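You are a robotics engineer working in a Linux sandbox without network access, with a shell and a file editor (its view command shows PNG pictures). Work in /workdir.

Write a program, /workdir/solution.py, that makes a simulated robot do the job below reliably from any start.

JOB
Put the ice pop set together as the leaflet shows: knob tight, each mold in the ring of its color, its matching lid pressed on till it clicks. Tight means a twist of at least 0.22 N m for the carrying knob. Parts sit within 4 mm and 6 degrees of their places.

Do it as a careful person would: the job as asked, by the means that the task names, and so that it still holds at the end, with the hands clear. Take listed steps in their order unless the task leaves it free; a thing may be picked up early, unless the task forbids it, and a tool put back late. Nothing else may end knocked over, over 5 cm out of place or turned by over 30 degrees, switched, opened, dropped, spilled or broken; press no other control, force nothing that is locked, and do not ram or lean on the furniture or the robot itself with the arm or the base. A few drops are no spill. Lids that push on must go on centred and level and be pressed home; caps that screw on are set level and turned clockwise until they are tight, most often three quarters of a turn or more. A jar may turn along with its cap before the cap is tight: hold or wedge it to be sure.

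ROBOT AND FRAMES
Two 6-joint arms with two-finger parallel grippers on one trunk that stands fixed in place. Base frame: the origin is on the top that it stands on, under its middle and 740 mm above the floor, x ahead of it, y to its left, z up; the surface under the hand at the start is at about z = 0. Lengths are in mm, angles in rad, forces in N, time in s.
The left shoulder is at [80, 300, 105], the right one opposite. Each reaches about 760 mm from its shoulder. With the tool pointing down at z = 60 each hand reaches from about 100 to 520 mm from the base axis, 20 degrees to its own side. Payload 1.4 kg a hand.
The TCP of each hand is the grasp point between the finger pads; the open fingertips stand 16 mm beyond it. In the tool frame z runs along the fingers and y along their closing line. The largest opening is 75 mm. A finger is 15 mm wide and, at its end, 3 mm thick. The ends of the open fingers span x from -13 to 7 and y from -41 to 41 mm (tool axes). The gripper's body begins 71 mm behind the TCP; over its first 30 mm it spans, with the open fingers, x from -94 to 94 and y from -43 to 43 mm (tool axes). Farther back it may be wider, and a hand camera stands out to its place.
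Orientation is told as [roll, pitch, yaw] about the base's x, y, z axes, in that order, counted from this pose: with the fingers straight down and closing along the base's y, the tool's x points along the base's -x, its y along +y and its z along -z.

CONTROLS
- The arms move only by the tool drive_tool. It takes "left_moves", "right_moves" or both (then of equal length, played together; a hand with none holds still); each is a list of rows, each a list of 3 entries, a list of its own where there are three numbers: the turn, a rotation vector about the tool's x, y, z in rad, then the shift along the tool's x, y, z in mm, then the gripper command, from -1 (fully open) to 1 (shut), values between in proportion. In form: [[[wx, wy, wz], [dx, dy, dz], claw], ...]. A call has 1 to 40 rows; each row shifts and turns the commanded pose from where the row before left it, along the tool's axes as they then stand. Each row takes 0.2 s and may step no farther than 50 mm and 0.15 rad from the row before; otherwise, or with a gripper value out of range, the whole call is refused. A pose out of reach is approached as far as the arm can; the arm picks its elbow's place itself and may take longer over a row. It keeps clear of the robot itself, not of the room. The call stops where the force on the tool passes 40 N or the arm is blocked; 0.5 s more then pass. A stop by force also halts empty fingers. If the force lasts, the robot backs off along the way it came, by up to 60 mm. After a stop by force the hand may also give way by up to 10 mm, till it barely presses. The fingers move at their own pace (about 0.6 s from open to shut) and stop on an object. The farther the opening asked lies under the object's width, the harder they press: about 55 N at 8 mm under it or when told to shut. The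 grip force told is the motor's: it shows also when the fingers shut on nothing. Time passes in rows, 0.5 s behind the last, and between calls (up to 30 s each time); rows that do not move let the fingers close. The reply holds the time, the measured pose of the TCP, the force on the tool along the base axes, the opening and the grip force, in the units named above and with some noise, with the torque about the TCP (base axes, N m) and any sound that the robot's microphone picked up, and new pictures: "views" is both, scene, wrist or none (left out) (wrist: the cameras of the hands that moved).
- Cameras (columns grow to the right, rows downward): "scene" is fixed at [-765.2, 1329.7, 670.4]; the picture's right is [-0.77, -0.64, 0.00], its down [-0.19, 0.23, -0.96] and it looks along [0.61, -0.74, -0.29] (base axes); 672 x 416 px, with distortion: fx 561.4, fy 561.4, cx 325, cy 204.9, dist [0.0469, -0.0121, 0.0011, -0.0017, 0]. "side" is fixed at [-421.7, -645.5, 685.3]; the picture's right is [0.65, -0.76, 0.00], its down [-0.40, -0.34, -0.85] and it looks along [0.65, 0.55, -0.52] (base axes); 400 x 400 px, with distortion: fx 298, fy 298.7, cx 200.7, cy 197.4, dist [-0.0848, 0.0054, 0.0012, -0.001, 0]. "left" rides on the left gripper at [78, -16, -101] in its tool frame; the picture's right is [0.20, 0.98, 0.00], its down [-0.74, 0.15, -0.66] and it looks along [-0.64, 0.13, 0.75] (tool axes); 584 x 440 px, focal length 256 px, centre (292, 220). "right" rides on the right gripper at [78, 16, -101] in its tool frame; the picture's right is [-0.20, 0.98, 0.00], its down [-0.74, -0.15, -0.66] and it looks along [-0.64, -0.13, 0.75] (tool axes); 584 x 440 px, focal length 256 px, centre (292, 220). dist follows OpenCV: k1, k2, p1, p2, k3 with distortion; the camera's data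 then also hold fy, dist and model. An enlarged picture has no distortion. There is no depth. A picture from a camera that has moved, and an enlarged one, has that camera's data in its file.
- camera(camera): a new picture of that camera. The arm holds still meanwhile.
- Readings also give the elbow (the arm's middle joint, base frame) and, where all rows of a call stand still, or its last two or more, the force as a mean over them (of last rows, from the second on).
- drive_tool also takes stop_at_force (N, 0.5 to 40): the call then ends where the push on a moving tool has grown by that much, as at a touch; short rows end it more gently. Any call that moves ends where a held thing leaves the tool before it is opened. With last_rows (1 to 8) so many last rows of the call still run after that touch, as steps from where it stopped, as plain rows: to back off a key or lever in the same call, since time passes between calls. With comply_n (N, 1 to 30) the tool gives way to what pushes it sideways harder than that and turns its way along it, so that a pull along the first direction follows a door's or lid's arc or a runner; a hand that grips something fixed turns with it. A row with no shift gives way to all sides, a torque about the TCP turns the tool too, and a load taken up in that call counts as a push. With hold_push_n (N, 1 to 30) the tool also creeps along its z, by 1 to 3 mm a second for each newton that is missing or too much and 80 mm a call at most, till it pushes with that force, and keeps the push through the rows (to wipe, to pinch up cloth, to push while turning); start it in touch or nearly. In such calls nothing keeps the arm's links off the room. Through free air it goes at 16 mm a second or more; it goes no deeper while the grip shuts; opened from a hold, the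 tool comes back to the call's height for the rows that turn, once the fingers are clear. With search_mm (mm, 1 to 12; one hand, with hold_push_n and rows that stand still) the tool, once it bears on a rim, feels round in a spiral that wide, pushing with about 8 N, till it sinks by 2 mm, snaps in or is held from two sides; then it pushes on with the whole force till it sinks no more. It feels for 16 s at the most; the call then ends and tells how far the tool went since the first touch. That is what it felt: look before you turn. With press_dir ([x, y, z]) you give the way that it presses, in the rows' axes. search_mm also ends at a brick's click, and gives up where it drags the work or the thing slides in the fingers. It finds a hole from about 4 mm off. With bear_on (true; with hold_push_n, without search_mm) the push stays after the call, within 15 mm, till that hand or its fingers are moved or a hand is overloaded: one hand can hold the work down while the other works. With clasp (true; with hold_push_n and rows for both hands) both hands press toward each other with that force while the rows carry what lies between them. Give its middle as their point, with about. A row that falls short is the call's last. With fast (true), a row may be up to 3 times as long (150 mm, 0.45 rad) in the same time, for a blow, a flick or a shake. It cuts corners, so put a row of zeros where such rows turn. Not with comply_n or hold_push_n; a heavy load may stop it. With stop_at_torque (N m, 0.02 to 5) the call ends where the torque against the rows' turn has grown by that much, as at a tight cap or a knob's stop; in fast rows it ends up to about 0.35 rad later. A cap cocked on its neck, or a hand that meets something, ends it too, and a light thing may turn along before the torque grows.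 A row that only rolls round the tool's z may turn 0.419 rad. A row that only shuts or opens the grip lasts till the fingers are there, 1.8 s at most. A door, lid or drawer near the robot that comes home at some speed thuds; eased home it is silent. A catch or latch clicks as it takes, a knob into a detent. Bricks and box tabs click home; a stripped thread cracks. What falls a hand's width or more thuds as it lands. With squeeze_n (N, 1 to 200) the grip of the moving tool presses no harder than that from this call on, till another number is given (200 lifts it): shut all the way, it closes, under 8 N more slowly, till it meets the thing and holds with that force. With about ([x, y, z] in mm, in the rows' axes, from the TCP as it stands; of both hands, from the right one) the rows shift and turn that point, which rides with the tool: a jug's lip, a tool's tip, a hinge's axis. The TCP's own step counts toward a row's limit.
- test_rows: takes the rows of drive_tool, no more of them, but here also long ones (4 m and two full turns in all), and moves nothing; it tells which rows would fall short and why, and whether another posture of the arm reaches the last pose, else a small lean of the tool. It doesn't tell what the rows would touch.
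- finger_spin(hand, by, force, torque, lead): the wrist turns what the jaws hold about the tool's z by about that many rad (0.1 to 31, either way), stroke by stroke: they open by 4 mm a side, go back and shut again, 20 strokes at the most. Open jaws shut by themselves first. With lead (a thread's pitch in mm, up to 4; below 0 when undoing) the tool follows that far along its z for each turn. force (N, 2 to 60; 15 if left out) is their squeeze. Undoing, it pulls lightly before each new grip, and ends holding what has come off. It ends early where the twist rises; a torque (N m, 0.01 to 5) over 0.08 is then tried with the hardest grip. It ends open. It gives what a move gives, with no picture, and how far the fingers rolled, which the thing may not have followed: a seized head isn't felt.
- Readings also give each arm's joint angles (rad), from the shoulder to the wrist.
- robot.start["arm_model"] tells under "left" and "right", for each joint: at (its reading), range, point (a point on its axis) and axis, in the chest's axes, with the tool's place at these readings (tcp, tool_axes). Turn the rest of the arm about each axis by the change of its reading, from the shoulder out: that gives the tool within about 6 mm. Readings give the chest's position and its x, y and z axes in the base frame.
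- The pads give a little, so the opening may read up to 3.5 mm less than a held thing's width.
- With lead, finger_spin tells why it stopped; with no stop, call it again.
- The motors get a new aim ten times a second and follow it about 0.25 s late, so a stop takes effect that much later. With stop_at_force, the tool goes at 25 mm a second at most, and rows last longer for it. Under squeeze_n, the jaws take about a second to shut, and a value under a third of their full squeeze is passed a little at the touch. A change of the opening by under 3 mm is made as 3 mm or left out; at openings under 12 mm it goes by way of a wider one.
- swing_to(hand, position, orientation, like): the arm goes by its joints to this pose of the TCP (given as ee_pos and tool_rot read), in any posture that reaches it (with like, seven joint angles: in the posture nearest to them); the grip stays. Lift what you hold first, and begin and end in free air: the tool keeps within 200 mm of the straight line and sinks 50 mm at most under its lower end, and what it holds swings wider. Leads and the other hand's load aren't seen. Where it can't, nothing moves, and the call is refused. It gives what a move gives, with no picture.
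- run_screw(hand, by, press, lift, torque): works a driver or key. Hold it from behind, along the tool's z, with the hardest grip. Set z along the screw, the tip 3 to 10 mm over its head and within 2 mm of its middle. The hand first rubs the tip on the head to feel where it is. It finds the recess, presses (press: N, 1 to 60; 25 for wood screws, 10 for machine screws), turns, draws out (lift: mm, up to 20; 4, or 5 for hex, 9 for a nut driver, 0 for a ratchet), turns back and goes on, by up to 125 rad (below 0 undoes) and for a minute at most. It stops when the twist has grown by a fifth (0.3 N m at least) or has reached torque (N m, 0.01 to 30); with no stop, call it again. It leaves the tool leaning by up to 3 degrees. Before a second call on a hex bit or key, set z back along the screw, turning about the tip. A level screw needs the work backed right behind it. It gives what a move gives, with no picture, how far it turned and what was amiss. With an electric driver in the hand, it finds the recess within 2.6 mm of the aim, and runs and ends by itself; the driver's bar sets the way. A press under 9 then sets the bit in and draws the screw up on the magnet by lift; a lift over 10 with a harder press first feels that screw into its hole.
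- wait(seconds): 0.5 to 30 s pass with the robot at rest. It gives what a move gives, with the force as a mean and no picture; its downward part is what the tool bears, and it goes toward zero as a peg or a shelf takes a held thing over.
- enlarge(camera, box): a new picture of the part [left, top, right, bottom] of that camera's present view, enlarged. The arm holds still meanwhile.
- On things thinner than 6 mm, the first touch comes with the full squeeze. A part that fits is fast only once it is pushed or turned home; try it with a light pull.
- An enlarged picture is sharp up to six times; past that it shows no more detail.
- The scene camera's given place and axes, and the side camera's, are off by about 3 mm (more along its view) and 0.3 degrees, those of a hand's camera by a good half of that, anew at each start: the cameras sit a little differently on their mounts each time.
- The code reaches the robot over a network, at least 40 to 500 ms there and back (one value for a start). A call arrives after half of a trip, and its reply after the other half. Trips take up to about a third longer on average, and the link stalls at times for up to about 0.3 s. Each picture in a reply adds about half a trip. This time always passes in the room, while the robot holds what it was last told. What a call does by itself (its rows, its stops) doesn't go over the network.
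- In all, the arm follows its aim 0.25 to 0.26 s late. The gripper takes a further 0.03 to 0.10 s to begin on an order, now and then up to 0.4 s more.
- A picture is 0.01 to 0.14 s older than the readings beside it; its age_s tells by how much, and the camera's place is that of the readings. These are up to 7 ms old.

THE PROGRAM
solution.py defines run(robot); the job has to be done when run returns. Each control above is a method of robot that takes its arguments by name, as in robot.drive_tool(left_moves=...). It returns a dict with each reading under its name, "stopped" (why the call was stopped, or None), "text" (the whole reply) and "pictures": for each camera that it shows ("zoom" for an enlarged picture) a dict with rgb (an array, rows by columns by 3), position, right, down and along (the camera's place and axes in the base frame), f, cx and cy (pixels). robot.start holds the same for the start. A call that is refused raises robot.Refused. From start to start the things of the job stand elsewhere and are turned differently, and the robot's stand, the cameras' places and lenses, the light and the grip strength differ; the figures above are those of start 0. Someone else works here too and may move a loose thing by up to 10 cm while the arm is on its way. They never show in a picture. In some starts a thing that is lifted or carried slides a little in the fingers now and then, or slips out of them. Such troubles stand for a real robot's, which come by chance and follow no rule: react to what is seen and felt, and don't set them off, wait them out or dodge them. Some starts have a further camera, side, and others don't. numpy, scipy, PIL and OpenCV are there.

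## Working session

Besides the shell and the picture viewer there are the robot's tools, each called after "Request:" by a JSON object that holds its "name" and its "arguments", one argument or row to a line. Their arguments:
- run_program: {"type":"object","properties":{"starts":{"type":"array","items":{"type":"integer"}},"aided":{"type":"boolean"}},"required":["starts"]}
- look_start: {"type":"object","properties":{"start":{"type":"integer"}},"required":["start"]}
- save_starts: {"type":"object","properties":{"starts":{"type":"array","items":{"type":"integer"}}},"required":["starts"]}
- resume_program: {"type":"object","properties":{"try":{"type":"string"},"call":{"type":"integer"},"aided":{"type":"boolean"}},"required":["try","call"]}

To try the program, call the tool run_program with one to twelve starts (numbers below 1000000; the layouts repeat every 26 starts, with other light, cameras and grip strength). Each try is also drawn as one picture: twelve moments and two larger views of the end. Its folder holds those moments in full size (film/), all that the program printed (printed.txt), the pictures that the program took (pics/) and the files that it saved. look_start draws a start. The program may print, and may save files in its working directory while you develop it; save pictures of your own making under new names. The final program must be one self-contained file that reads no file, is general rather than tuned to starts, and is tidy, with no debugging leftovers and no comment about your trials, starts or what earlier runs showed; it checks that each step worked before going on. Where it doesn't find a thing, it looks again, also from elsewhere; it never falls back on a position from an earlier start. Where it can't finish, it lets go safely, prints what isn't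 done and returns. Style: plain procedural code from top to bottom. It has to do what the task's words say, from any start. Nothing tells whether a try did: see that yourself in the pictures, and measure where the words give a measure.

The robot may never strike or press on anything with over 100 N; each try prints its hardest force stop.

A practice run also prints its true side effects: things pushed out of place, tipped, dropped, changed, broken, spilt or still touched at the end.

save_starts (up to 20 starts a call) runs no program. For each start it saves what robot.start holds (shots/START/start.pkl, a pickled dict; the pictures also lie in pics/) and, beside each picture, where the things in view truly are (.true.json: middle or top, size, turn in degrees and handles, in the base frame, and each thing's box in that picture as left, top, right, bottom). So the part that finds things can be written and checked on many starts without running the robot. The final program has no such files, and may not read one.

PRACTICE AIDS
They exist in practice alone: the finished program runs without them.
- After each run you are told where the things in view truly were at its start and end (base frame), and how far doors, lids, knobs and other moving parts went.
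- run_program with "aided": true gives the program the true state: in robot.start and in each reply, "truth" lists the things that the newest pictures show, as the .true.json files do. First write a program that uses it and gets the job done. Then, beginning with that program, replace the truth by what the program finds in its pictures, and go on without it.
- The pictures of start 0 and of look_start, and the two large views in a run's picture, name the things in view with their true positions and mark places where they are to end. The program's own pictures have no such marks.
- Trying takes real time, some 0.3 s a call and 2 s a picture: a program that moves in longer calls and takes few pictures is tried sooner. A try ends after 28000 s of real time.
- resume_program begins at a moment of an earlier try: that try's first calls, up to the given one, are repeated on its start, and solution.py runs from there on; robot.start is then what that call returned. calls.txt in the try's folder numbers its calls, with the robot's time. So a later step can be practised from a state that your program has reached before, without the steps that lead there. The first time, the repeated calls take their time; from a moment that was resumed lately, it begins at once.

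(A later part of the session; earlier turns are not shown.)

Request:
{"name": "run_program", "arguments": {
  "starts": [7,8,14,15,16,17,18,19,20,21,24,25]
}}

```text
start 7: the program ran to its end; ended at 1119 s after 675 calls; force stops 0; side effects: none; picture: runs/026_start7/film.png
truly, at the start (base frame, mm): ice pop stand middle [314.0, -201.0, 45.0], turned -170.0 degrees; mold carrier middle [207.0, -443.0, 9.0], turned 176.0 degrees; red ice pop mold middle [434.0, -7.0, 48.0], turned 43.0 degrees; orange ice pop mold middle [483.0, -471.0, 48.0], turned -106.0 degrees; yellow ice pop mold middle [105.0, 117.0, 48.0], turned 126.0 degrees; green ice pop mold middle [465.0, -111.0, 48.0], turned -11.0 degrees; blue ice pop mold middle [536.0, 246.0, 48.0], turned -161.0 degrees; purple ice pop mold middle [347.0, -674.0, 48.0], turned -77.0 degrees; carrying knob middle [112.0, -585.0, 16.0], turned 125.0 degrees; red ice pop lid middle [57.0, -145.0, 18.0], turned -129.0 degrees; orange ice pop lid middle [386.0, 290.0, 18.0], turned 110.0 degrees; yellow ice pop lid middle [315.0, -57.0, 18.0], turned -156.0 degrees; green ice pop lid middle [142.0, -85.0, 18.0], turned -107.0 degrees; blue ice pop lid middle [355.0, 37.0, 56.0], turned -20.0 degrees; purple ice pop lid middle [490.0, 90.0, 18.0], turned -26.0 degrees; lid holder middle [287.0, 75.0, 29.0], turned -90.0 degrees
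truly, at the end (base frame, mm): ice pop stand middle [314.0, -201.0, 45.0], turned -169.0 degrees; mold carrier middle [315.0, -201.0, 64.0], turned -109.0 degrees; red ice pop mold middle [376.0, -190.0, 58.0], turned 35.0 degrees; orange ice pop mold middle [356.0, -248.0, 58.0], turned -5.0 degrees; yellow ice pop mold middle [294.0, -259.0, 58.0], turned 78.0 degrees; green ice pop mold middle [252.0, -212.0, 58.0], turned -55.0 degrees; blue ice pop mold middle [274.0, -155.0, 58.0], turned 139.0 degrees; purple ice pop mold middle [336.0, -143.0, 58.0], turned 20.0 degrees; carrying knob middle [314.0, -201.0, 103.0], turned 102.0 degrees; red ice pop lid middle [376.0, -190.0, 97.0], turned 178.0 degrees; orange ice pop lid middle [356.0, -248.0, 97.0], turned -104.0 degrees; yellow ice pop lid middle [294.0, -259.0, 97.0], turned 175.0 degrees; green ice pop lid middle [252.0, -212.0, 97.0], turned -145.0 degrees; blue ice pop lid middle [274.0, -155.0, 97.0], turned -46.0 degrees; purple ice pop lid middle [336.0, -143.0, 97.0], turned 54.0 degrees; lid holder middle [287.0, 75.0, 29.0], turned -90.0 degrees
the right arm was stopped: stopped in row 6 (right hand): the held thing left the tool; the commanded pose is now the measured one
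the green lid isn't seen in the fingers
the set is put together

start 8: the program ran to its end; ended at 583 s after 286 calls; force stops 0; side effects: none; picture: runs/026_start8/film.png
truly, at the start (base frame, mm): ice pop stand middle [347.0, -70.0, 45.0], turned -90.0 degrees; mold carrier middle [260.0, -295.0, 9.0], turned -28.0 degrees; red ice pop mold middle [210.0, 380.0, 48.0], turned -175.0 degrees; orange ice pop mold middle [275.0, -460.0, 48.0], turned -110.0 degrees; yellow ice pop mold middle [26.0, 130.0, 17.0], turned 145.0 degrees; green ice pop mold middle [444.0, -535.0, 48.0], turned -55.0 degrees; blue ice pop mold middle [561.0, 309.0, 48.0], turned -11.0 degrees; purple ice pop mold middle [364.0, -509.0, 48.0], turned 159.0 degrees; carrying knob middle [445.0, -195.0, 16.0], turned -6.0 degrees; red ice pop lid middle [422.0, 251.0, 18.0], turned 163.0 degrees; orange ice pop lid middle [548.0, 198.0, 18.0], turned -69.0 degrees; yellow ice pop lid middle [132.0, 68.0, 18.0], turned 160.0 degrees; green ice pop lid middle [124.0, -78.0, 18.0], turned 112.0 degrees; blue ice pop lid middle [460.0, 132.0, 18.0], turned 82.0 degrees; purple ice pop lid middle [403.0, 74.0, 18.0], turned 98.0 degrees; lid holder middle [287.0, 175.0, 29.0], turned -90.0 degrees
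truly, at the end (base frame, mm): ice pop stand middle [347.0, -70.0, 45.0], turned -90.0 degrees; mold carrier middle [347.0, -70.0, 64.0], turned 30.0 degrees; red ice pop mold middle [348.0, -9.0, 58.0], turned 68.0 degrees; orange ice pop mold middle [400.0, -38.0, 58.0], turned -78.0 degrees; yellow ice pop mold middle [26.0, 130.0, 17.0], turned 145.0 degrees; green ice pop mold middle [444.0, -535.0, 48.0], turned -55.0 degrees; blue ice pop mold middle [561.0, 309.0, 48.0], turned -11.0 degrees; purple ice pop mold middle [364.0, -509.0, 48.0], turned 159.0 degrees; carrying knob middle [347.0, -70.0, 103.0], turned -134.0 degrees; red ice pop lid middle [422.0, 251.0, 18.0], turned 163.0 degrees; orange ice pop lid middle [548.0, 198.0, 18.0], turned -69.0 degrees; yellow ice pop lid middle [132.0, 68.0, 18.0], turned 160.0 degrees; green ice pop lid middle [124.0, -78.0, 18.0], turned 112.0 degrees; blue ice pop lid middle [460.0, 132.0, 18.0], turned 82.0 degrees; purple ice pop lid middle [403.0, 74.0, 18.0], turned 98.0 degrees; lid holder middle [287.0, 175.0, 29.0], turned -90.0 degrees
no hand can take the yellow mold to its place
no hand can take the yellow mold to its place
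no hand can take the yellow mold to its place
no hand can take the yellow mold to its place
no hand can take the yellow mold to its place
no hand can take the yellow mold to its place
no hand can take the yellow mold to its place
no hand can take the yellow mold to its place
not done: yellow mold, green mold, blue mold, purple mold, red lid, orange lid, yellow lid, green lid, blue lid, purple lid

start 14: the program ran to its end; ended at 1032 s after 496 calls; force stops 0; side effects: none; picture: runs/026_start14/film.png
truly, at the start (base frame, mm): ice pop stand middle [350.0, -198.0, 45.0], turned -87.0 degrees; mold carrier middle [314.0, -456.0, 9.0], turned 89.0 degrees; red ice pop mold middle [157.0, -154.0, 48.0], turned -46.0 degrees; orange ice pop mold middle [499.0, -297.0, 48.0], turned 139.0 degrees; yellow ice pop mold middle [438.0, 187.0, 48.0], turned 57.0 degrees; green ice pop mold middle [534.0, -446.0, 48.0], turned 26.0 degrees; blue ice pop mold middle [55.0, -79.0, 48.0], turned 32.0 degrees; purple ice pop mold middle [422.0, -637.0, 48.0], turned -37.0 degrees; carrying knob middle [454.0, -521.0, 16.0], turned -133.0 degrees; red ice pop lid middle [440.0, 86.0, 18.0], turned -153.0 degrees; orange ice pop lid middle [126.0, 160.0, 18.0], turned 161.0 degrees; yellow ice pop lid middle [168.0, -282.0, 18.0], turned 92.0 degrees; green ice pop lid middle [336.0, 253.0, 18.0], turned 54.0 degrees; blue ice pop lid middle [495.0, -18.0, 18.0], turned -5.0 degrees; purple ice pop lid middle [380.0, -27.0, 18.0], turned -126.0 degrees; lid holder middle [287.0, 75.0, 29.0], turned -90.0 degrees
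truly, at the end (base frame, mm): ice pop stand middle [350.0, -197.0, 45.0], turned -86.0 degrees; mold carrier middle [350.0, -198.0, 64.0], turned 154.0 degrees; red ice pop mold middle [347.0, -135.0, 58.0], turned -9.0 degrees; orange ice pop mold middle [402.0, -163.0, 58.0], turned 145.0 degrees; yellow ice pop mold middle [407.0, -226.0, 58.0], turned 57.0 degrees; green ice pop mold middle [354.0, -260.0, 58.0], turned 105.0 degrees; blue ice pop mold middle [298.0, -233.0, 58.0], turned -63.0 degrees; purple ice pop mold middle [294.0, -170.0, 58.0], turned -16.0 degrees; carrying knob middle [350.0, -197.0, 103.0], turned 132.0 degrees; red ice pop lid middle [347.0, -135.0, 97.0], turned 130.0 degrees; orange ice pop lid middle [402.0, -163.0, 97.0], turned 120.0 degrees; yellow ice pop lid middle [168.0, -282.0, 18.0], turned 92.0 degrees; green ice pop lid middle [336.0, 253.0, 18.0], turned 54.0 degrees; blue ice pop lid middle [495.0, -18.0, 18.0], turned -6.0 degrees; purple ice pop lid middle [380.0, -27.0, 18.0], turned -126.0 degrees; lid holder middle [287.0, 74.0, 29.0], turned -90.0 degrees
the carrier lies so in the fingers that it can't be put there
the carrier lies so in the fingers that it can't be put there; drawing back
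the carrier lies so in the fingers that it can't be put there; drawing back
the carrier lies so in the fingers that it can't be put there; drawing back
the carrier lies so in the fingers that it can't be put there; drawing back
the orange lid doesn't go onto its place
no hand can take the yellow lid to its place
no hand can take the yellow lid to its place
no hand can take the yellow lid to its place
no hand can take the yellow lid to its place
no hand can take the yellow lid to its place
no hand can take the yellow lid to its place
no hand can take the yellow lid to its place
no hand can take the yellow lid to its place
not done: yellow lid, green lid, blue lid, purple lid

start 15: the program ran to its end; ended at 427 s after 221 calls; force stops 1, the hardest at 51 N; side effects: none; picture: runs/026_start15/film.png
truly, at the start (base frame, mm): ice pop stand middle [297.0, -179.0, 45.0], turned -179.0 degrees; mold carrier middle [227.0, -403.0, 9.0], turned -15.0 degrees; red ice pop mold middle [497.0, 33.0, 48.0], turned -101.0 degrees; orange ice pop mold middle [387.0, -329.0, 48.0], turned -24.0 degrees; yellow ice pop mold middle [477.0, -150.0, 48.0], turned 160.0 degrees; green ice pop mold middle [235.0, -657.0, 48.0], turned -74.0 degrees; blue ice pop mold middle [571.0, 78.0, 48.0], turned 5.0 degrees; purple ice pop mold middle [386.0, -424.0, 48.0], turned 173.0 degrees; carrying knob middle [363.0, -626.0, 16.0], turned -115.0 degrees; red ice pop lid middle [355.0, 113.0, 56.0], turned -82.0 degrees; orange ice pop lid middle [72.0, 107.0, 18.0], turned -53.0 degrees; yellow ice pop lid middle [524.0, 203.0, 18.0], turned -132.0 degrees; green ice pop lid middle [405.0, -10.0, 18.0], turned -101.0 degrees; blue ice pop lid middle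 [203.0, 247.0, 18.0], turned -70.0 degrees; purple ice pop lid middle [376.0, 264.0, 18.0], turned 129.0 degrees; ice pop leaflet middle [636.0, -190.0, 133.0], turned -89.0 degrees
truly, at the end (base frame, mm): ice pop stand middle [297.0, -179.0, 45.0], turned -179.0 degrees; mold carrier middle [297.0, -179.0, 64.0], turned 60.0 degrees; red ice pop mold middle [497.0, 33.0, 48.0], turned -101.0 degrees; orange ice pop mold middle [387.0, -329.0, 48.0], turned -24.0 degrees; yellow ice pop mold middle [477.0, -150.0, 48.0], turned 160.0 degrees; green ice pop mold middle [235.0, -657.0, 48.0], turned -74.0 degrees; blue ice pop mold middle [571.0, 78.0, 48.0], turned 5.0 degrees; purple ice pop mold middle [386.0, -424.0, 48.0], turned 173.0 degrees; carrying knob middle [163.0, -445.0, 15.0], turned -100.0 degrees; red ice pop lid middle [355.0, 113.0, 56.0], turned -82.0 degrees; orange ice pop lid middle [72.0, 107.0, 18.0], turned -53.0 degrees; yellow ice pop lid middle [524.0, 203.0, 18.0], turned -132.0 degrees; green ice pop lid middle [405.0, -10.0, 18.0], turned -101.0 degrees; blue ice pop lid middle [203.0, 247.0, 18.0], turned -70.0 degrees; purple ice pop lid middle [376.0, 264.0, 18.0], turned 129.0 degrees; lid holder middle [287.0, 75.0, 29.0], turned -90.0 degrees
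the fingers missed the knob
the fingers missed the knob
the fingers missed the knob
the fingers missed the knob
the fingers missed the knob
the right arm was stopped: stopped in row 6 (right hand): the force on the tool passed its limit at 51 N (the readings are from after the stop) (hand on the robot's body); the commanded pose is now the measured one
the fingers missed the knob
the knob is nowhere to be seen
not done: knob, red mold, orange mold, yellow mold, green mold, blue mold, purple mold, red lid, orange lid, yellow lid, green lid, blue lid, purple lid

start 16: the program ran to its end; ended at 129 s after 58 calls; force stops 0; side effects: none; picture: runs/026_start16/film.png
truly, at the start (base frame, mm): ice pop stand middle [421.0, -128.0, 45.0], turned 178.0 degrees; mold carrier middle [242.0, -441.0, 9.0], turned 162.0 degrees; red ice pop mold middle [469.0, 80.0, 48.0], turned -81.0 degrees; orange ice pop mold middle [283.0, -169.0, 48.0], turned 51.0 degrees; yellow ice pop mold middle [445.0, 355.0, 48.0], turned 12.0 degrees; green ice pop mold middle [469.0, -316.0, 48.0], turned 41.0 degrees; blue ice pop mold middle [528.0, 278.0, 48.0], turned -21.0 degrees; purple ice pop mold middle [155.0, -215.0, 48.0], turned 10.0 degrees; carrying knob middle [594.0, -360.0, 16.0], turned -77.0 degrees; red ice pop lid middle [47.0, 133.0, 18.0], turned -66.0 degrees; orange ice pop lid middle [230.0, 44.0, 18.0], turned 140.0 degrees; yellow ice pop lid middle [357.0, 337.0, 18.0], turned -102.0 degrees; green ice pop lid middle [150.0, -92.0, 18.0], turned 144.0 degrees; blue ice pop lid middle [172.0, 149.0, 18.0], turned -53.0 degrees; purple ice pop lid middle [218.0, -27.0, 18.0], turned -158.0 degrees; lid holder middle [287.0, 175.0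, 29.0], turned -90.0 degrees
truly, at the end (base frame, mm): ice pop stand middle [421.0, -128.0, 45.0], turned 178.0 degrees; mold carrier middle [421.0, -128.0, 64.0], turned -122.0 degrees; red ice pop mold middle [469.0, 80.0, 48.0], turned -81.0 degrees; orange ice pop mold middle [283.0, -169.0, 48.0], turned 51.0 degrees; yellow ice pop mold middle [445.0, 355.0, 48.0], turned 12.0 degrees; green ice pop mold middle [469.0, -316.0, 48.0], turned 41.0 degrees; blue ice pop mold middle [528.0, 278.0, 48.0], turned -21.0 degrees; purple ice pop mold middle [155.0, -215.0, 48.0], turned 10.0 degrees; carrying knob middle [594.0, -360.0, 16.0], turned -77.0 degrees; red ice pop lid middle [47.0, 133.0, 18.0], turned -66.0 degrees; orange ice pop lid middle [230.0, 44.0, 18.0], turned 140.0 degrees; yellow ice pop lid middle [357.0, 337.0, 18.0], turned -102.0 degrees; green ice pop lid middle [150.0, -92.0, 18.0], turned 144.0 degrees; blue ice pop lid middle [172.0, 149.0, 18.0], turned -53.0 degrees; purple ice pop lid middle [218.0, -27.0, 18.0], turned -158.0 degrees; lid holder middle [287.0, 175.0, 29.0], turned -90.0 degrees
no hand can take the knob to its place
no hand can take the knob to its place
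no hand can take the knob to its place
no hand can take the knob to its place
no hand can take the knob to its place
no hand can take the knob to its place
no hand can take the knob to its place
no hand can take the knob to its place
not done: knob, red mold, orange mold, yellow mold, green mold, blue mold, purple mold, red lid, orange lid, yellow lid, green lid, blue lid, purple lid

start 17: the program did not end by itself; ended at 113 s after 70 calls; force stops 0; side effects: none; picture: runs/026_start17/film.png
truly, at the start (base frame, mm): ice pop stand middle [396.0, -104.0, 45.0], turned -93.0 degrees; mold carrier middle [319.0, -361.0, 9.0], turned 172.0 degrees; red ice pop mold middle [442.0, 79.0, 48.0], turned -163.0 degrees; orange ice pop mold middle [489.0, -412.0, 48.0], turned 96.0 degrees; yellow ice pop mold middle [498.0, 276.0, 48.0], turned 3.0 degrees; green ice pop mold middle [460.0, -277.0, 48.0], turned -102.0 degrees; blue ice pop mold middle [570.0, 143.0, 48.0], turned 105.0 degrees; purple ice pop mold middle [295.0, -628.0, 48.0], turned 136.0 degrees; carrying knob middle [469.0, -476.0, 16.0], turned 9.0 degrees; red ice pop lid middle [136.0, -6.0, 18.0], turned -77.0 degrees; orange ice pop lid middle [281.0, 327.0, 18.0], turned 157.0 degrees; yellow ice pop lid middle [108.0, -126.0, 18.0], turned 100.0 degrees; green ice pop lid middle [240.0, -129.0, 18.0], turned 49.0 degrees; blue ice pop lid middle [449.0, 169.0, 26.0], turned -166.0 degrees; purple ice pop lid middle [156.0, 165.0, 18.0], turned 60.0 degrees; lid holder middle [302.0, 119.0, 29.0], turned -86.0 degrees
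truly, at the end (base frame, mm): ice pop stand middle [396.0, -104.0, 45.0], turned -93.0 degrees; mold carrier middle [395.0, -104.0, 64.0], turned -153.0 degrees; red ice pop mold middle [442.0, 79.0, 48.0], turned -163.0 degrees; orange ice pop mold middle [489.0, -412.0, 48.0], turned 96.0 degrees; yellow ice pop mold middle [498.0, 276.0, 48.0], turned 3.0 degrees; green ice pop mold middle [460.0, -277.0, 48.0], turned -102.0 degrees; blue ice pop mold middle [570.0, 143.0, 48.0], turned 105.0 degrees; purple ice pop mold middle [295.0, -628.0, 48.0], turned 136.0 degrees; carrying knob middle [469.0, -476.0, 16.0], turned 9.0 degrees; red ice pop lid middle [136.0, -6.0, 18.0], turned -77.0 degrees; orange ice pop lid middle [281.0, 327.0, 18.0], turned 157.0 degrees; yellow ice pop lid middle [108.0, -126.0, 18.0], turned 100.0 degrees; green ice pop lid middle [240.0, -129.0, 18.0], turned 49.0 degrees; blue ice pop lid middle [449.0, 169.0, 26.0], turned -166.0 degrees; purple ice pop lid middle [156.0, 165.0, 18.0], turned 60.0 degrees; ice pop leaflet middle [641.0, -120.0, 133.0], turned -90.0 degrees
the carrier lies so in the fingers that it can't be put there
the carrier lies so in the fingers that it can't be put there; drawing back
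the carrier lies so in the fingers that it can't be put there; drawing back
the carrier lies so in the fingers that it can't be put there; drawing back
the carrier lies so in the fingers that it can't be put there; drawing back
no hand can take the knob to its place

start 18: the program ran to its end; ended at 1165 s after 670 calls; force stops 0; side effects: none; picture: runs/026_start18/film.png
truly, at the start (base frame, mm): ice pop stand middle [325.0, -182.0, 45.0], turned -88.0 degrees; mold carrier middle [241.0, -411.0, 9.0], turned -105.0 degrees; red ice pop mold middle [484.0, -67.0, 48.0], turned 153.0 degrees; orange ice pop mold middle [530.0, -637.0, 48.0], turned 17.0 degrees; yellow ice pop mold middle [203.0, 242.0, 48.0], turned 19.0 degrees; green ice pop mold middle [421.0, -451.0, 48.0], turned 84.0 degrees; blue ice pop mold middle [478.0, 142.0, 48.0], turned 103.0 degrees; purple ice pop mold middle [572.0, -438.0, 48.0], turned -118.0 degrees; carrying knob middle [272.0, -637.0, 16.0], turned 159.0 degrees; red ice pop lid middle [402.0, -36.0, 18.0], turned -106.0 degrees; orange ice pop lid middle [597.0, 179.0, 18.0], turned -38.0 degrees; yellow ice pop lid middle [90.0, -107.0, 18.0], turned -77.0 degrees; green ice pop lid middle [218.0, 59.0, 55.0], turned -164.0 degrees; blue ice pop lid middle [107.0, 93.0, 18.0], turned -140.0 degrees; purple ice pop lid middle [163.0, -75.0, 18.0], turned -114.0 degrees; lid holder middle [287.0, 75.0, 29.0], turned -90.0 degrees
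truly, at the end (base frame, mm): ice pop stand middle [325.0, -182.0, 45.0], turned -88.0 degrees; mold carrier middle [325.0, -182.0, 64.0], turned -28.0 degrees; red ice pop mold middle [321.0, -120.0, 58.0], turned -155.0 degrees; orange ice pop mold middle [376.0, -150.0, 58.0], turned 65.0 degrees; yellow ice pop mold middle [380.0, -211.0, 58.0], turned 24.0 degrees; green ice pop mold middle [327.0, -245.0, 58.0], turned 176.0 degrees; blue ice pop mold middle [272.0, -214.0, 58.0], turned 45.0 degrees; purple ice pop mold middle [270.0, -153.0, 58.0], turned -130.0 degrees; carrying knob middle [325.0, -182.0, 103.0], turned -95.0 degrees; red ice pop lid middle [321.0, -120.0, 97.0], turned 155.0 degrees; orange ice pop lid middle [376.0, -150.0, 97.0], turned 170.0 degrees; yellow ice pop lid middle [380.0, -211.0, 97.0], turned -171.0 degrees; green ice pop lid middle [327.0, -245.0, 97.0], turned 121.0 degrees; blue ice pop lid middle [272.0, -214.0, 97.0], turned 92.0 degrees; purple ice pop lid middle [270.0, -153.0, 97.0], turned -138.0 degrees; lid holder middle [287.0, 75.0, 29.0], turned -90.0 degrees
the purple lid isn't seen in the fingers
the set is put together

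start 19: the program ran to its end; ended at 450 s after 206 calls; force stops 2, the hardest at 51 N; side effects: none; picture: runs/026_start19/film.png
truly, at the start (base frame, mm): ice pop stand middle [250.0, -229.0, 45.0], turned 23.0 degrees; mold carrier middle [110.0, -586.0, 9.0], turned -102.0 degrees; red ice pop mold middle [403.0, -174.0, 48.0], turned 89.0 degrees; orange ice pop mold middle [604.0, -478.0, 48.0], turned -13.0 degrees; yellow ice pop mold middle [436.0, -88.0, 48.0], turned 13.0 degrees; green ice pop mold middle [253.0, -663.0, 48.0], turned -109.0 degrees; blue ice pop mold middle [351.0, -35.0, 48.0], turned -11.0 degrees; purple ice pop mold middle [413.0, -382.0, 48.0], turned 154.0 degrees; carrying knob middle [116.0, -426.0, 16.0], turned -179.0 degrees; red ice pop lid middle [428.0, 236.0, 18.0], turned 52.0 degrees; orange ice pop lid middle [146.0, 165.0, 18.0], turned 112.0 degrees; yellow ice pop lid middle [430.0, 28.0, 18.0], turned 102.0 degrees; green ice pop lid middle [209.0, 229.0, 18.0], turned 9.0 degrees; blue ice pop lid middle [381.0, 121.0, 18.0], turned 118.0 degrees; purple ice pop lid middle [24.0, -129.0, 18.0], turned -27.0 degrees; ice pop leaflet middle [599.0, -217.0, 133.0], turned -90.0 degrees
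truly, at the end (base frame, mm): ice pop stand middle [250.0, -229.0, 45.0], turned 23.0 degrees; mold carrier middle [250.0, -230.0, 64.0], turned -37.0 degrees; red ice pop mold middle [403.0, -174.0, 48.0], turned 89.0 degrees; orange ice pop mold middle [604.0, -478.0, 48.0], turned -13.0 degrees; yellow ice pop mold middle [436.0, -88.0, 48.0], turned 13.0 degrees; green ice pop mold middle [253.0, -663.0, 48.0], turned -109.0 degrees; blue ice pop mold middle [351.0, -35.0, 48.0], turned -11.0 degrees; purple ice pop mold middle [413.0, -382.0, 48.0], turned 154.0 degrees; carrying knob middle [122.0, -417.0, 15.0], turned 99.0 degrees; red ice pop lid middle [428.0, 236.0, 18.0], turned 52.0 degrees; orange ice pop lid middle [146.0, 165.0, 18.0], turned 112.0 degrees; yellow ice pop lid middle [430.0, 28.0, 18.0], turned 102.0 degrees; green ice pop lid middle [209.0, 229.0, 18.0], turned 9.0 degrees; blue ice pop lid middle [381.0, 121.0, 18.0], turned 118.0 degrees; purple ice pop lid middle [24.0, -129.0, 18.0], turned -27.0 degrees; lid holder middle [238.0, 42.0, 29.0], turned -87.0 degrees
the carrier lies so in the fingers that it can't be put there
the carrier lies so in the fingers that it can't be put there; drawing back
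the carrier lies so in the fingers that it can't be put there; drawing back
the carrier lies so in the fingers that it can't be put there; drawing back
the carrier lies so in the fingers that it can't be put there; drawing back
the carrier isn't seen in the fingers
the fingers missed the knob
the fingers missed the knob
the fingers missed the knob
the right arm was stopped: stopped in row 5 (right hand): the force on the tool passed its limit at 46 N (the readings are from after the stop) (hand on the robot's body); the commanded pose is now the measured one
the fingers missed the knob
the fingers missed the knob
the fingers missed the knob
the right arm was stopped: stopped in row 6 (right hand): the force on the tool passed its limit at 51 N (the readings are from after the stop); the commanded pose is now the measured one
not done: knob, red mold, orange mold, yellow mold, green mold, blue mold, purple mold, red lid, orange lid, yellow lid, green lid, blue lid, purple lid

start 20: the program ran to its end; ended at 1386 s after 739 calls; force stops 0; side effects: none; picture: runs/026_start20/film.png
truly, at the start (base frame, mm): ice pop stand middle [339.0, -160.0, 45.0], turned -91.0 degrees; mold carrier middle [253.0, -430.0, 9.0], turned -134.0 degrees; red ice pop mold middle [118.0, 125.0, 48.0], turned -7.0 degrees; orange ice pop mold middle [482.0, -406.0, 48.0], turned 28.0 degrees; yellow ice pop mold middle [490.0, 56.0, 48.0], turned -62.0 degrees; green ice pop mold middle [486.0, -231.0, 48.0], turned -6.0 degrees; blue ice pop mold middle [407.0, 76.0, 48.0], turned 128.0 degrees; purple ice pop mold middle [446.0, -500.0, 48.0], turned -101.0 degrees; carrying knob middle [131.0, -611.0, 16.0], turned 148.0 degrees; red ice pop lid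 middle [387.0, 338.0, 18.0], turned 29.0 degrees; orange ice pop lid middle [132.0, -58.0, 18.0], turned 139.0 degrees; yellow ice pop lid middle [618.0, 115.0, 18.0], turned 5.0 degrees; green ice pop lid middle [277.0, 260.0, 18.0], turned -66.0 degrees; blue ice pop lid middle [414.0, 2.0, 18.0], turned 37.0 degrees; purple ice pop lid middle [434.0, 191.0, 18.0], turned -133.0 degrees; lid holder middle [287.0, 75.0, 29.0], turned -90.0 degrees
truly, at the end (base frame, mm): ice pop stand middle [339.0, -160.0, 45.0], turned -91.0 degrees; mold carrier middle [339.0, -160.0, 64.0], turned -91.0 degrees; red ice pop mold middle [339.0, -99.0, 58.0], turned -1.0 degrees; orange ice pop mold middle [394.0, -130.0, 58.0], turned 31.0 degrees; yellow ice pop mold middle [391.0, -192.0, 58.0], turned -27.0 degrees; blue ice pop mold middle [284.0, -190.0, 58.0], turned 94.0 degrees; purple ice pop mold middle [286.0, -129.0, 58.0], turned -104.0 degrees; carrying knob middle [339.0, -160.0, 103.0], turned -160.0 degrees; red ice pop lid middle [153.0, -104.0, 18.0], turned -125.0 degrees; orange ice pop lid middle [394.0, -130.0, 97.0], turned -93.0 degrees; yellow ice pop lid middle [391.0, -192.0, 97.0], turned 60.0 degrees; green ice pop lid middle [277.0, 258.0, 18.0], turned -69.0 degrees; blue ice pop lid middle [414.0, 2.0, 18.0], turned 36.0 degrees; purple ice pop lid middle [434.0, 191.0, 18.0], turned -133.0 degrees; lid holder middle [287.0, 75.0, 29.0], turned -90.0 degrees
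the carrier isn't seen in the fingers
the carrier lies so in the fingers that it can't be put there
the carrier lies so in the fingers that it can't be put there; drawing back
the carrier lies so in the fingers that it can't be put there; drawing back
the carrier lies so in the fingers that it can't be put there; drawing back
the carrier lies so in the fingers that it can't be put there; drawing back
the right arm was stopped: stopped in row 4 (right hand): the held thing left the tool; the commanded pose is now the measured one
the carrier isn't seen in the fingers
the carrier lies so in the fingers that it can't be put there
the carrier lies so in the fingers that it can't be put there; drawing back
the carrier lies so in the fingers that it can't be put there; drawing back
the carrier lies so in the fingers that it can't be put there; drawing back
the carrier lies so in the fingers that it can't be put there; drawing back
the carrier isn't seen in the fingers
the left arm was stopped: stopped in row 4 (left hand): the held thing left the tool; the commanded pose is now the measured one
the fingers missed the red lid
the fingers missed the red lid
the fingers missed the red lid
the fingers missed the red lid
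the fingers missed the red lid
the fingers missed the red lid
the fingers missed the red lid
not done: red lid, green lid, blue lid, purple lid

start 21: the program ran to its end; ended at 810 s after 455 calls; force stops 0; side effects: none; picture: runs/026_start21/film.png
truly, at the start (base frame, mm): ice pop stand middle [404.0, 113.0, 45.0], turned -89.0 degrees; mold carrier middle [341.0, -99.0, 9.0], turned -94.0 degrees; red ice pop mold middle [274.0, 222.0, 48.0], turned -88.0 degrees; orange ice pop mold middle [140.0, -214.0, 48.0], turned -10.0 degrees; yellow ice pop mold middle [438.0, 549.0, 48.0], turned -179.0 degrees; green ice pop mold middle [309.0, -300.0, 48.0], turned -96.0 degrees; blue ice pop mold middle [124.0, 481.0, 48.0], turned -131.0 degrees; purple ice pop mold middle [427.0, -338.0, 48.0], turned 138.0 degrees; carrying knob middle [515.0, -159.0, 16.0], turned 128.0 degrees; red ice pop lid middle [516.0, 451.0, 18.0], turned 50.0 degrees; orange ice pop lid middle [456.0, 333.0, 18.0], turned -107.0 degrees; yellow ice pop lid middle [160.0, 296.0, 18.0], turned -111.0 degrees; green ice pop lid middle [114.0, 93.0, 18.0], turned -81.0 degrees; blue ice pop lid middle [347.0, 554.0, 18.0], turned 71.0 degrees; purple ice pop lid middle [204.0, 80.0, 18.0], turned 96.0 degrees; lid holder middle [287.0, 375.0, 29.0], turned -90.0 degrees
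truly, at the end (base frame, mm): ice pop stand middle [403.0, 113.0, 45.0], turned -88.0 degrees; mold carrier middle [403.0, 113.0, 64.0], turned -88.0 degrees; red ice pop mold middle [401.0, 174.0, 58.0], turned -99.0 degrees; orange ice pop mold middle [455.0, 144.0, 58.0], turned 23.0 degrees; yellow ice pop mold middle [457.0, 84.0, 58.0], turned 92.0 degrees; green ice pop mold middle [406.0, 51.0, 58.0], turned -45.0 degrees; blue ice pop mold middle [350.0, 80.0, 58.0], turned 143.0 degrees; purple ice pop mold middle [350.0, 143.0, 58.0], turned -153.0 degrees; carrying knob middle [403.0, 113.0, 103.0], turned -140.0 degrees; red ice pop lid middle [401.0, 174.0, 97.0], turned 100.0 degrees; orange ice pop lid middle [455.0, 144.0, 97.0], turned 179.0 degrees; yellow ice pop lid middle [160.0, 296.0, 18.0], turned -111.0 degrees; green ice pop lid middle [114.0, 93.0, 18.0], turned -81.0 degrees; blue ice pop lid middle [347.0, 554.0, 18.0], turned 71.0 degrees; purple ice pop lid middle [204.0, 80.0, 18.0], turned 96.0 degrees; lid holder middle [287.0, 375.0, 29.0], turned -90.0 degrees
no hand can take the yellow lid to its place
no hand can take the yellow lid to its place
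no hand can take the yellow lid to its place
no hand can take the yellow lid to its place
no hand can take the yellow lid to its place
no hand can take the yellow lid to its place
no hand can take the yellow lid to its place
no hand can take the yellow lid to its place
not done: yellow lid, green lid, blue lid, purple lid

start 24: the program ran to its end; ended at 1041 s after 485 calls; force stops 0; side effects: none; picture: runs/026_start24/film.png
truly, at the start (base frame, mm): ice pop stand middle [339.0, -204.0, 45.0], turned -85.0 degrees; mold carrier middle [244.0, -424.0, 9.0], turned -5.0 degrees; red ice pop mold middle [583.0, 120.0, 48.0], turned 130.0 degrees; orange ice pop mold middle [489.0, -160.0, 48.0], turned 137.0 degrees; yellow ice pop mold middle [408.0, 231.0, 48.0], turned 118.0 degrees; green ice pop mold middle [493.0, -313.0, 48.0], turned 53.0 degrees; blue ice pop mold middle [403.0, 101.0, 48.0], turned 142.0 degrees; purple ice pop mold middle [527.0, -573.0, 48.0], turned 94.0 degrees; carrying knob middle [409.0, -496.0, 16.0], turned 153.0 degrees; red ice pop lid middle [501.0, 138.0, 18.0], turned 82.0 degrees; orange ice pop lid middle [86.0, 79.0, 18.0], turned -107.0 degrees; yellow ice pop lid middle [412.0, -10.0, 18.0], turned 27.0 degrees; green ice pop lid middle [480.0, -14.0, 18.0], turned 88.0 degrees; blue ice pop lid middle [277.0, 303.0, 18.0], turned -150.0 degrees; purple ice pop lid middle [131.0, -146.0, 18.0], turned 126.0 degrees; lid holder middle [287.0, 75.0, 29.0], turned -90.0 degrees
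truly, at the end (base frame, mm): ice pop stand middle [339.0, -204.0, 45.0], turned -85.0 degrees; mold carrier middle [340.0, -204.0, 64.0], turned 34.0 degrees; red ice pop mold middle [335.0, -143.0, 58.0], turned 98.0 degrees; orange ice pop mold middle [389.0, -169.0, 58.0], turned 141.0 degrees; yellow ice pop mold middle [396.0, -230.0, 58.0], turned -65.0 degrees; green ice pop mold middle [344.0, -265.0, 58.0], turned 118.0 degrees; blue ice pop mold middle [289.0, -238.0, 58.0], turned 101.0 degrees; purple ice pop mold middle [284.0, -176.0, 58.0], turned 97.0 degrees; carrying knob middle [339.0, -204.0, 103.0], turned -115.0 degrees; red ice pop lid middle [335.0, -143.0, 97.0], turned 176.0 degrees; orange ice pop lid middle [389.0, -169.0, 97.0], turned -164.0 degrees; yellow ice pop lid middle [448.0, -79.0, 26.0], turned -113.0 degrees; green ice pop lid middle [502.0, 3.0, 18.0], turned 47.0 degrees; blue ice pop lid middle [277.0, 303.0, 18.0], turned -150.0 degrees; purple ice pop lid middle [131.0, -146.0, 18.0], turned 126.0 degrees; lid holder middle [287.0, 75.0, 29.0], turned -90.0 degrees
the right arm was stopped: stopped in row 14 (right hand): the held thing left the tool; the commanded pose is now the measured one
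the right arm was stopped: stopped in row 6 (right hand): the held thing left the tool; the commanded pose is now the measured one
no hand can take the yellow lid to its place
no hand can take the yellow lid to its place
no hand can take the yellow lid to its place
no hand can take the yellow lid to its place
no hand can take the yellow lid to its place
no hand can take the yellow lid to its place
no hand can take the yellow lid to its place
not done: yellow lid, green lid, blue lid, purple lid

start 25: the program ran to its end; ended at 1287 s after 704 calls; force stops 0; side effects: none; picture: runs/026_start25/film.png
truly, at the start (base frame, mm): ice pop stand middle [350.0, -202.0, 45.0], turned -158.0 degrees; mold carrier middle [171.0, -504.0, 9.0], turned -93.0 degrees; red ice pop mold middle [57.0, 108.0, 48.0], turned -133.0 degrees; orange ice pop mold middle [158.0, -232.0, 48.0], turned 60.0 degrees; yellow ice pop mold middle [362.0, 175.0, 48.0], turned -100.0 degrees; green ice pop mold middle [343.0, -359.0, 48.0], turned 81.0 degrees; blue ice pop mold middle [337.0, -16.0, 48.0], turned 176.0 degrees; purple ice pop mold middle [429.0, -451.0, 48.0], turned -90.0 degrees; carrying knob middle [453.0, -620.0, 16.0], turned -33.0 degrees; red ice pop lid middle [192.0, 316.0, 18.0], turned -168.0 degrees; orange ice pop lid middle [507.0, 149.0, 18.0], turned 160.0 degrees; yellow ice pop lid middle [123.0, 19.0, 18.0], turned 133.0 degrees; green ice pop lid middle [152.0, -115.0, 18.0], turned -138.0 degrees; blue ice pop lid middle [516.0, 278.0, 18.0], turned 40.0 degrees; purple ice pop lid middle [408.0, 75.0, 18.0], turned 2.0 degrees; lid holder middle [237.0, 125.0, 29.0], turned -90.0 degrees
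truly, at the end (base frame, mm): ice pop stand middle [349.0, -202.0, 45.0], turned -158.0 degrees; mold carrier middle [350.0, -203.0, 64.0], turned -37.0 degrees; red ice pop mold middle [407.0, -180.0, 58.0], turned 129.0 degrees; orange ice pop mold middle [398.0, -240.0, 58.0], turned 12.0 degrees; yellow ice pop mold middle [342.0, -264.0, 58.0], turned -133.0 degrees; green ice pop mold middle [291.0, -226.0, 58.0], turned 87.0 degrees; blue ice pop mold middle [300.0, -166.0, 58.0], turned 154.0 degrees; purple ice pop mold middle [358.0, -141.0, 58.0], turned -84.0 degrees; carrying knob middle [349.0, -202.0, 103.0], turned -172.0 degrees; red ice pop lid middle [407.0, -180.0, 97.0], turned -88.0 degrees; orange ice pop lid middle [398.0, -240.0, 97.0], turned -104.0 degrees; yellow ice pop lid middle [342.0, -264.0, 97.0], turned -142.0 degrees; green ice pop lid middle [291.0, -226.0, 97.0], turned -177.0 degrees; blue ice pop lid middle [300.0, -166.0, 97.0], turned -150.0 degrees; purple ice pop lid middle [358.0, -141.0, 97.0], turned 166.0 degrees; lid holder middle [237.0, 125.0, 29.0], turned -90.0 degrees
the fingers missed the carrier
the carrier isn't seen in the fingers
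the yellow lid isn't seen in the fingers
the set is put together
```

```bash
cd /workdir; tail -qn1 runs/026_*/log.txt; awk 'NR%4==0' /tmp/mon.txt | cut -c1-100; echo; cat runs/026_start17/printed.txt | tail -20; cat runs/026_start17/log.txt | cut -c1-200
```

```text
 496   1032 cpu 75 s, rss 1563 MB, real 2508 s
 221    427 cpu 42 s, rss 1620 MB, real 758 s
  58    129 cpu 31 s, rss 1504 MB, real 287 s
  70    112 !! no hand can take the knob to its place
 670   1165 cpu 66 s, rss 807 MB, real 2815 s
 206    449 cpu 44 s, rss 1444 MB, real 823 s
 739   1386 cpu 82 s, rss 1206 MB, real 3112 s
 455    810 cpu 68 s, rss 1123 MB, real 2013 s
 485   1041 cpu 74 s, rss 915 MB, real 2435 s
 704   1287 cpu 82 s, rss 1600 MB, real 3173 s
 675   1118 cpu 76 s, rss 1661 MB, real 2709 s
 286    583 cpu 32 s, rss 1399 MB, real 1451 s
12:52:25 Mem: 3984 2067 1863 13 273 1917 0.73 1.32 0.72 2/179 4861 45
13:00:26 Mem: 3984 1922 1974 13 309 2062 0.11 0.40 0.49 1/172 4917 40
13:08:26 Mem: 3984 1659 2209 13 338 2325 0.16 0.17 0.33 2/165 4964 36
13:16:26 Mem: 3984 1555 2267 13 386 2429 0.26 0.24 0.28 3/161 5011 32
13:24:26 Mem: 3984 1526 2345 13 338 2458 0.13 0.22 0.26 3/157 5061 28
13:32:26 Mem: 3984 1032 2975 13 200 2952 0.14 0.20 0.25 2/148 5118 20
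13:40:26 Mem: 3984 348 3631 13 230 3636 0.03 0.10 0.17 2/129 5175 6

the carrier lies so in the fingers that it can't be put there
the carrier lies so in the fingers that it can't be put there; drawing back
the carrier lies so in the fingers that it can't be put there; drawing back
the carrier lies so in the fingers that it can't be put there; drawing back
the carrier lies so in the fingers that it can't be put there; drawing back
no hand can take the knob to its place
  32     52 survey [   0.   -720.    758.67  490.  ] {}
  32     52 == checkpoint survey
  32     52 carrier [ 321. -359.    9.] tilt 0 v5 right lean 15 
  40     73    held 39.2 [-2.15  0.38 -2.49  0.   -0.01 -0.  ]
  40     73 !! the carrier lies so in the fingers that it can't be put there
  41     73 !! the carrier lies so in the fingers that it can't be put there; drawing back
  42     73 !! the carrier lies so in the fingers that it can't be put there; drawing back
  43     73 !! the carrier lies so in the fingers that it can't be put there; drawing back
  44     73 !! the carrier lies so in the fingers that it can't be put there; drawing back
  45     76    lose carrier [ 320. -358.   72.] tilt 1 v6
  48     83    study carrier right [ 321. -359.    9.] tilt 0 v1
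  50     85    study carrier right [ 321. -359.    9.] tilt 0 v2
  50     85 carrier [ 321. -359.    9.] tilt 0 v2 right lean 23 
  59     98    held 38.9 [-1.18  0.44 -1.26  0.   -0.   -0.  ]
  61    102      glance True True [ 1.99 49.27  0.  ] 
  64    105      glance True True [ 0.75 19.57  0.01] 
  66    108      glance True True [ 0.19 -0.16  0.  ] 
  70    112      glance True True [0.23 0.01 0.  ] 
  70    112 == checkpoint carrier
  70    112 !! no hand can take the knob to its place
```

```bash
cd /workdir && cat runs/026_start7/log.txt | cut -c1-170 | head -90
```

```text
  34     69    study knob right [ 112. -586.   16.] tilt 94 v1
  36     74    study knob right [ 113. -586.   16.] tilt 94 v2
  36     74 survey [   0.   -780.    770.32  435.  ] {}
  36     74 == checkpoint survey
  36     74 carrier [ 209. -443.    9.] tilt 0 v4 right lean 15 
  43     83    held 39.0 [-1.7   0.13 -1.04  0.   -0.01  0.01]
  45     89      glance True True [ 2.67 49.35  0.  ] 
  48     92      glance True True [ 1.13 21.98  0.  ] 
  54    100      glance True True [0.27 0.18 0.  ] 
  58    104      glance True True [0.31 0.01 0.  ] 
  58    104 == checkpoint carrier
  58    104 knob [ 114. -586.   16.] tilt 94 v3 right lean 45 
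  67    120    # drive_tool stopped in row 6 (right hand): the held thing left the tool; the commanded pose is now the measured one []
  67    120 !! the right arm was stopped: stopped in row 6 (right hand): the held thing left the tool; the commanded pose is now the measured one
  68    121    lose knob [ 113. -588.   82.] tilt 94 v4
  70    126    study knob right [  81. -596.   16.] tilt 94 v1
  72    130    study knob right [  81. -596.   16.] tilt 94 v2
  72    130 knob [  81. -596.   16.] tilt 94 v2 right lean 45 
  80    144    held 27.1 [-1.08 -0.02 -1.53 -0.01  0.01 -0.  ]
  82    152      glance True True [ 2.01 42.88  0.  ] -0.03
  85    155      glance True True [ 1.19 20.6   0.01] 0.03
  88    159      glance True True [0.11 5.03 0.  ] 0.07
  92    163      glance True True [0.66 4.75 0.02] 0.0
  94    169      glance True True [0.53 5.82 0.01] -0.02
  96    172    round knob right lean 15
  98    175      glance True True [0.3  6.43 0.01] 0.0
 105    193      glance True True [0.23 6.15 0.01] -0.02
 112    210      glance True True [0.64 5.6  0.02] -0.02
 119    227      glance True True [0.46 5.31 0.02] -0.07
 126    243      glance True True [0.5  4.67 0.01] -0.01
 133    260      glance True True [0.61 3.95 0.02] -0.03
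 142    282      glance True True [0.66 3.3  0.02] -0.01
 149    299      glance True True [0.25 2.86 0.01] -0.01
 156    316      glance True True [0.43 2.17 0.01] 0.01
 163    332      glance True True [0.57 1.37 0.02] -0.04
 170    350      glance True True [0.51 0.86 0.02] -0.08
 179    369      glance True True [0.41 0.41 0.01] -0.02
 187    387      glance True True [ 0.61 -0.11  0.01] -0.04
 190    394    # drive_tool stopped in row 17 (right hand): the torque grew by the amount asked; the commanded pose is now the measured on []
 194    399      glance True True [ 0.49 -0.7   0.01] 0.0
 212    416      glance True True [ 0.54 -1.32  0.01] -0.03
 212    416 == checkpoint knob
 212    416 red mold [439.  -7.  47.] tilt 0 v10 right lean 30 
 220    430    held 37.9 [-1.07  0.4  -3.09 -0.03 -0.01  0.01]
 222    434      glance True True [ 4.66 62.11  0.02] 
 227    440      glance True True [ 1.83 11.29  0.01] 
 230    444      glance False True [ 4.39 -1.4   0.02] 
 234    448      glance True True [ 0.51 -0.33  0.03] 
 234    448 == checkpoint red_mold
 234    448 orange mold [ 487. -472.   47.] tilt 0 v6 right lean 38 
 244    462    held 36.9 [-0.87  0.56 -1.52 -0.02 -0.01  0.  ]
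 246    469      glance True True [ 1.82 64.83  0.  ] 
 249    472      glance True True [ 1.55 12.99  0.01] 
 253    477      glance True True [ 1.7  -1.45  0.01] 
 257    482      glance True True [ 1.02 -0.29  0.01] 
 257    482 == checkpoint orange_mold
 257    482 yellow mold [109. 117.  48.] tilt 0 v3 right lean 23 
 267    498    held 38.2 [ 0.51  0.52 -1.93  0.   -0.02 -0.01]
 269    505      glance True True [ 0.37 62.5   0.01] 
 271    508      glance True True [ 2.32 16.32  0.01] 
 278    516      glance True True [ 1.44 -0.34  0.01] 
 282    520      glance True True [2.56 1.22 0.01] 
 282    520 == checkpoint yellow_mold
 282    520 green mold [ 469. -112.   47.] tilt 0 v30 right lean 23 
 292    534    held 36.8 [ 4.45  0.22  0.08  0.02 -0.02 -0.  ]
 294    539      glance True True [ 3.87 65.32  0.01] 
 297    542      glance True True [ 0.63 13.77  0.  ] 
 299    545      glance True True [ 0.67 -1.49  0.05] 
 303    549      glance True True [1.32 0.3  0.03] 
 303    549 == checkpoint green_mold
 303    549 blue mold [541. 246.  47.] tilt 0 v7 left lean 38 
 313    568    held 38.5 [ 0.46 -1.3  -0.5  -0.03 -0.01  0.03]
 315    574      glance True True [ 4.72 65.    0.01] 
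 319    578      glance True True [ 0.85 11.97  0.  ] 
 323    583      glance True True [ 4.05 -1.62  0.01] 
 327    587      glance True True [1.15 0.23 0.  ] 
 327    587 == checkpoint blue_mold
 327    587 purple mold [ 351. -676.   47.] tilt 0 v3 right lean 30 
 339    612    held 38.5 [ 4.46  0.09 -0.04  0.01 -0.02 -0.01]
 341    618      glance True True [ 2.17 65.57  0.02] 
 344    621      glance True True [ 1.15 14.07  0.  ] 
 348    626      glance True True [ 2.96 -1.53  0.01] 
 352    630      glance True True [ 0.83 -0.61  0.01] 
 352    630 == checkpoint purple_mold
 352    630 red lid [  60. -145.   18.] tilt 71 v4 right lean 53 
 362    648    held 13.2 [-9.65 -0.13  5.31  0.01 -0.01 -0.01]
 364    654      glance True True [ 2.42 58.95  0.05] 
 367    658      glance False True [ 3.74 10.    0.02] 
 374    666      glance False True [0.57 2.98 0.  ] 
 378    671      glance True True [1.4  1.43 0.02] 
```

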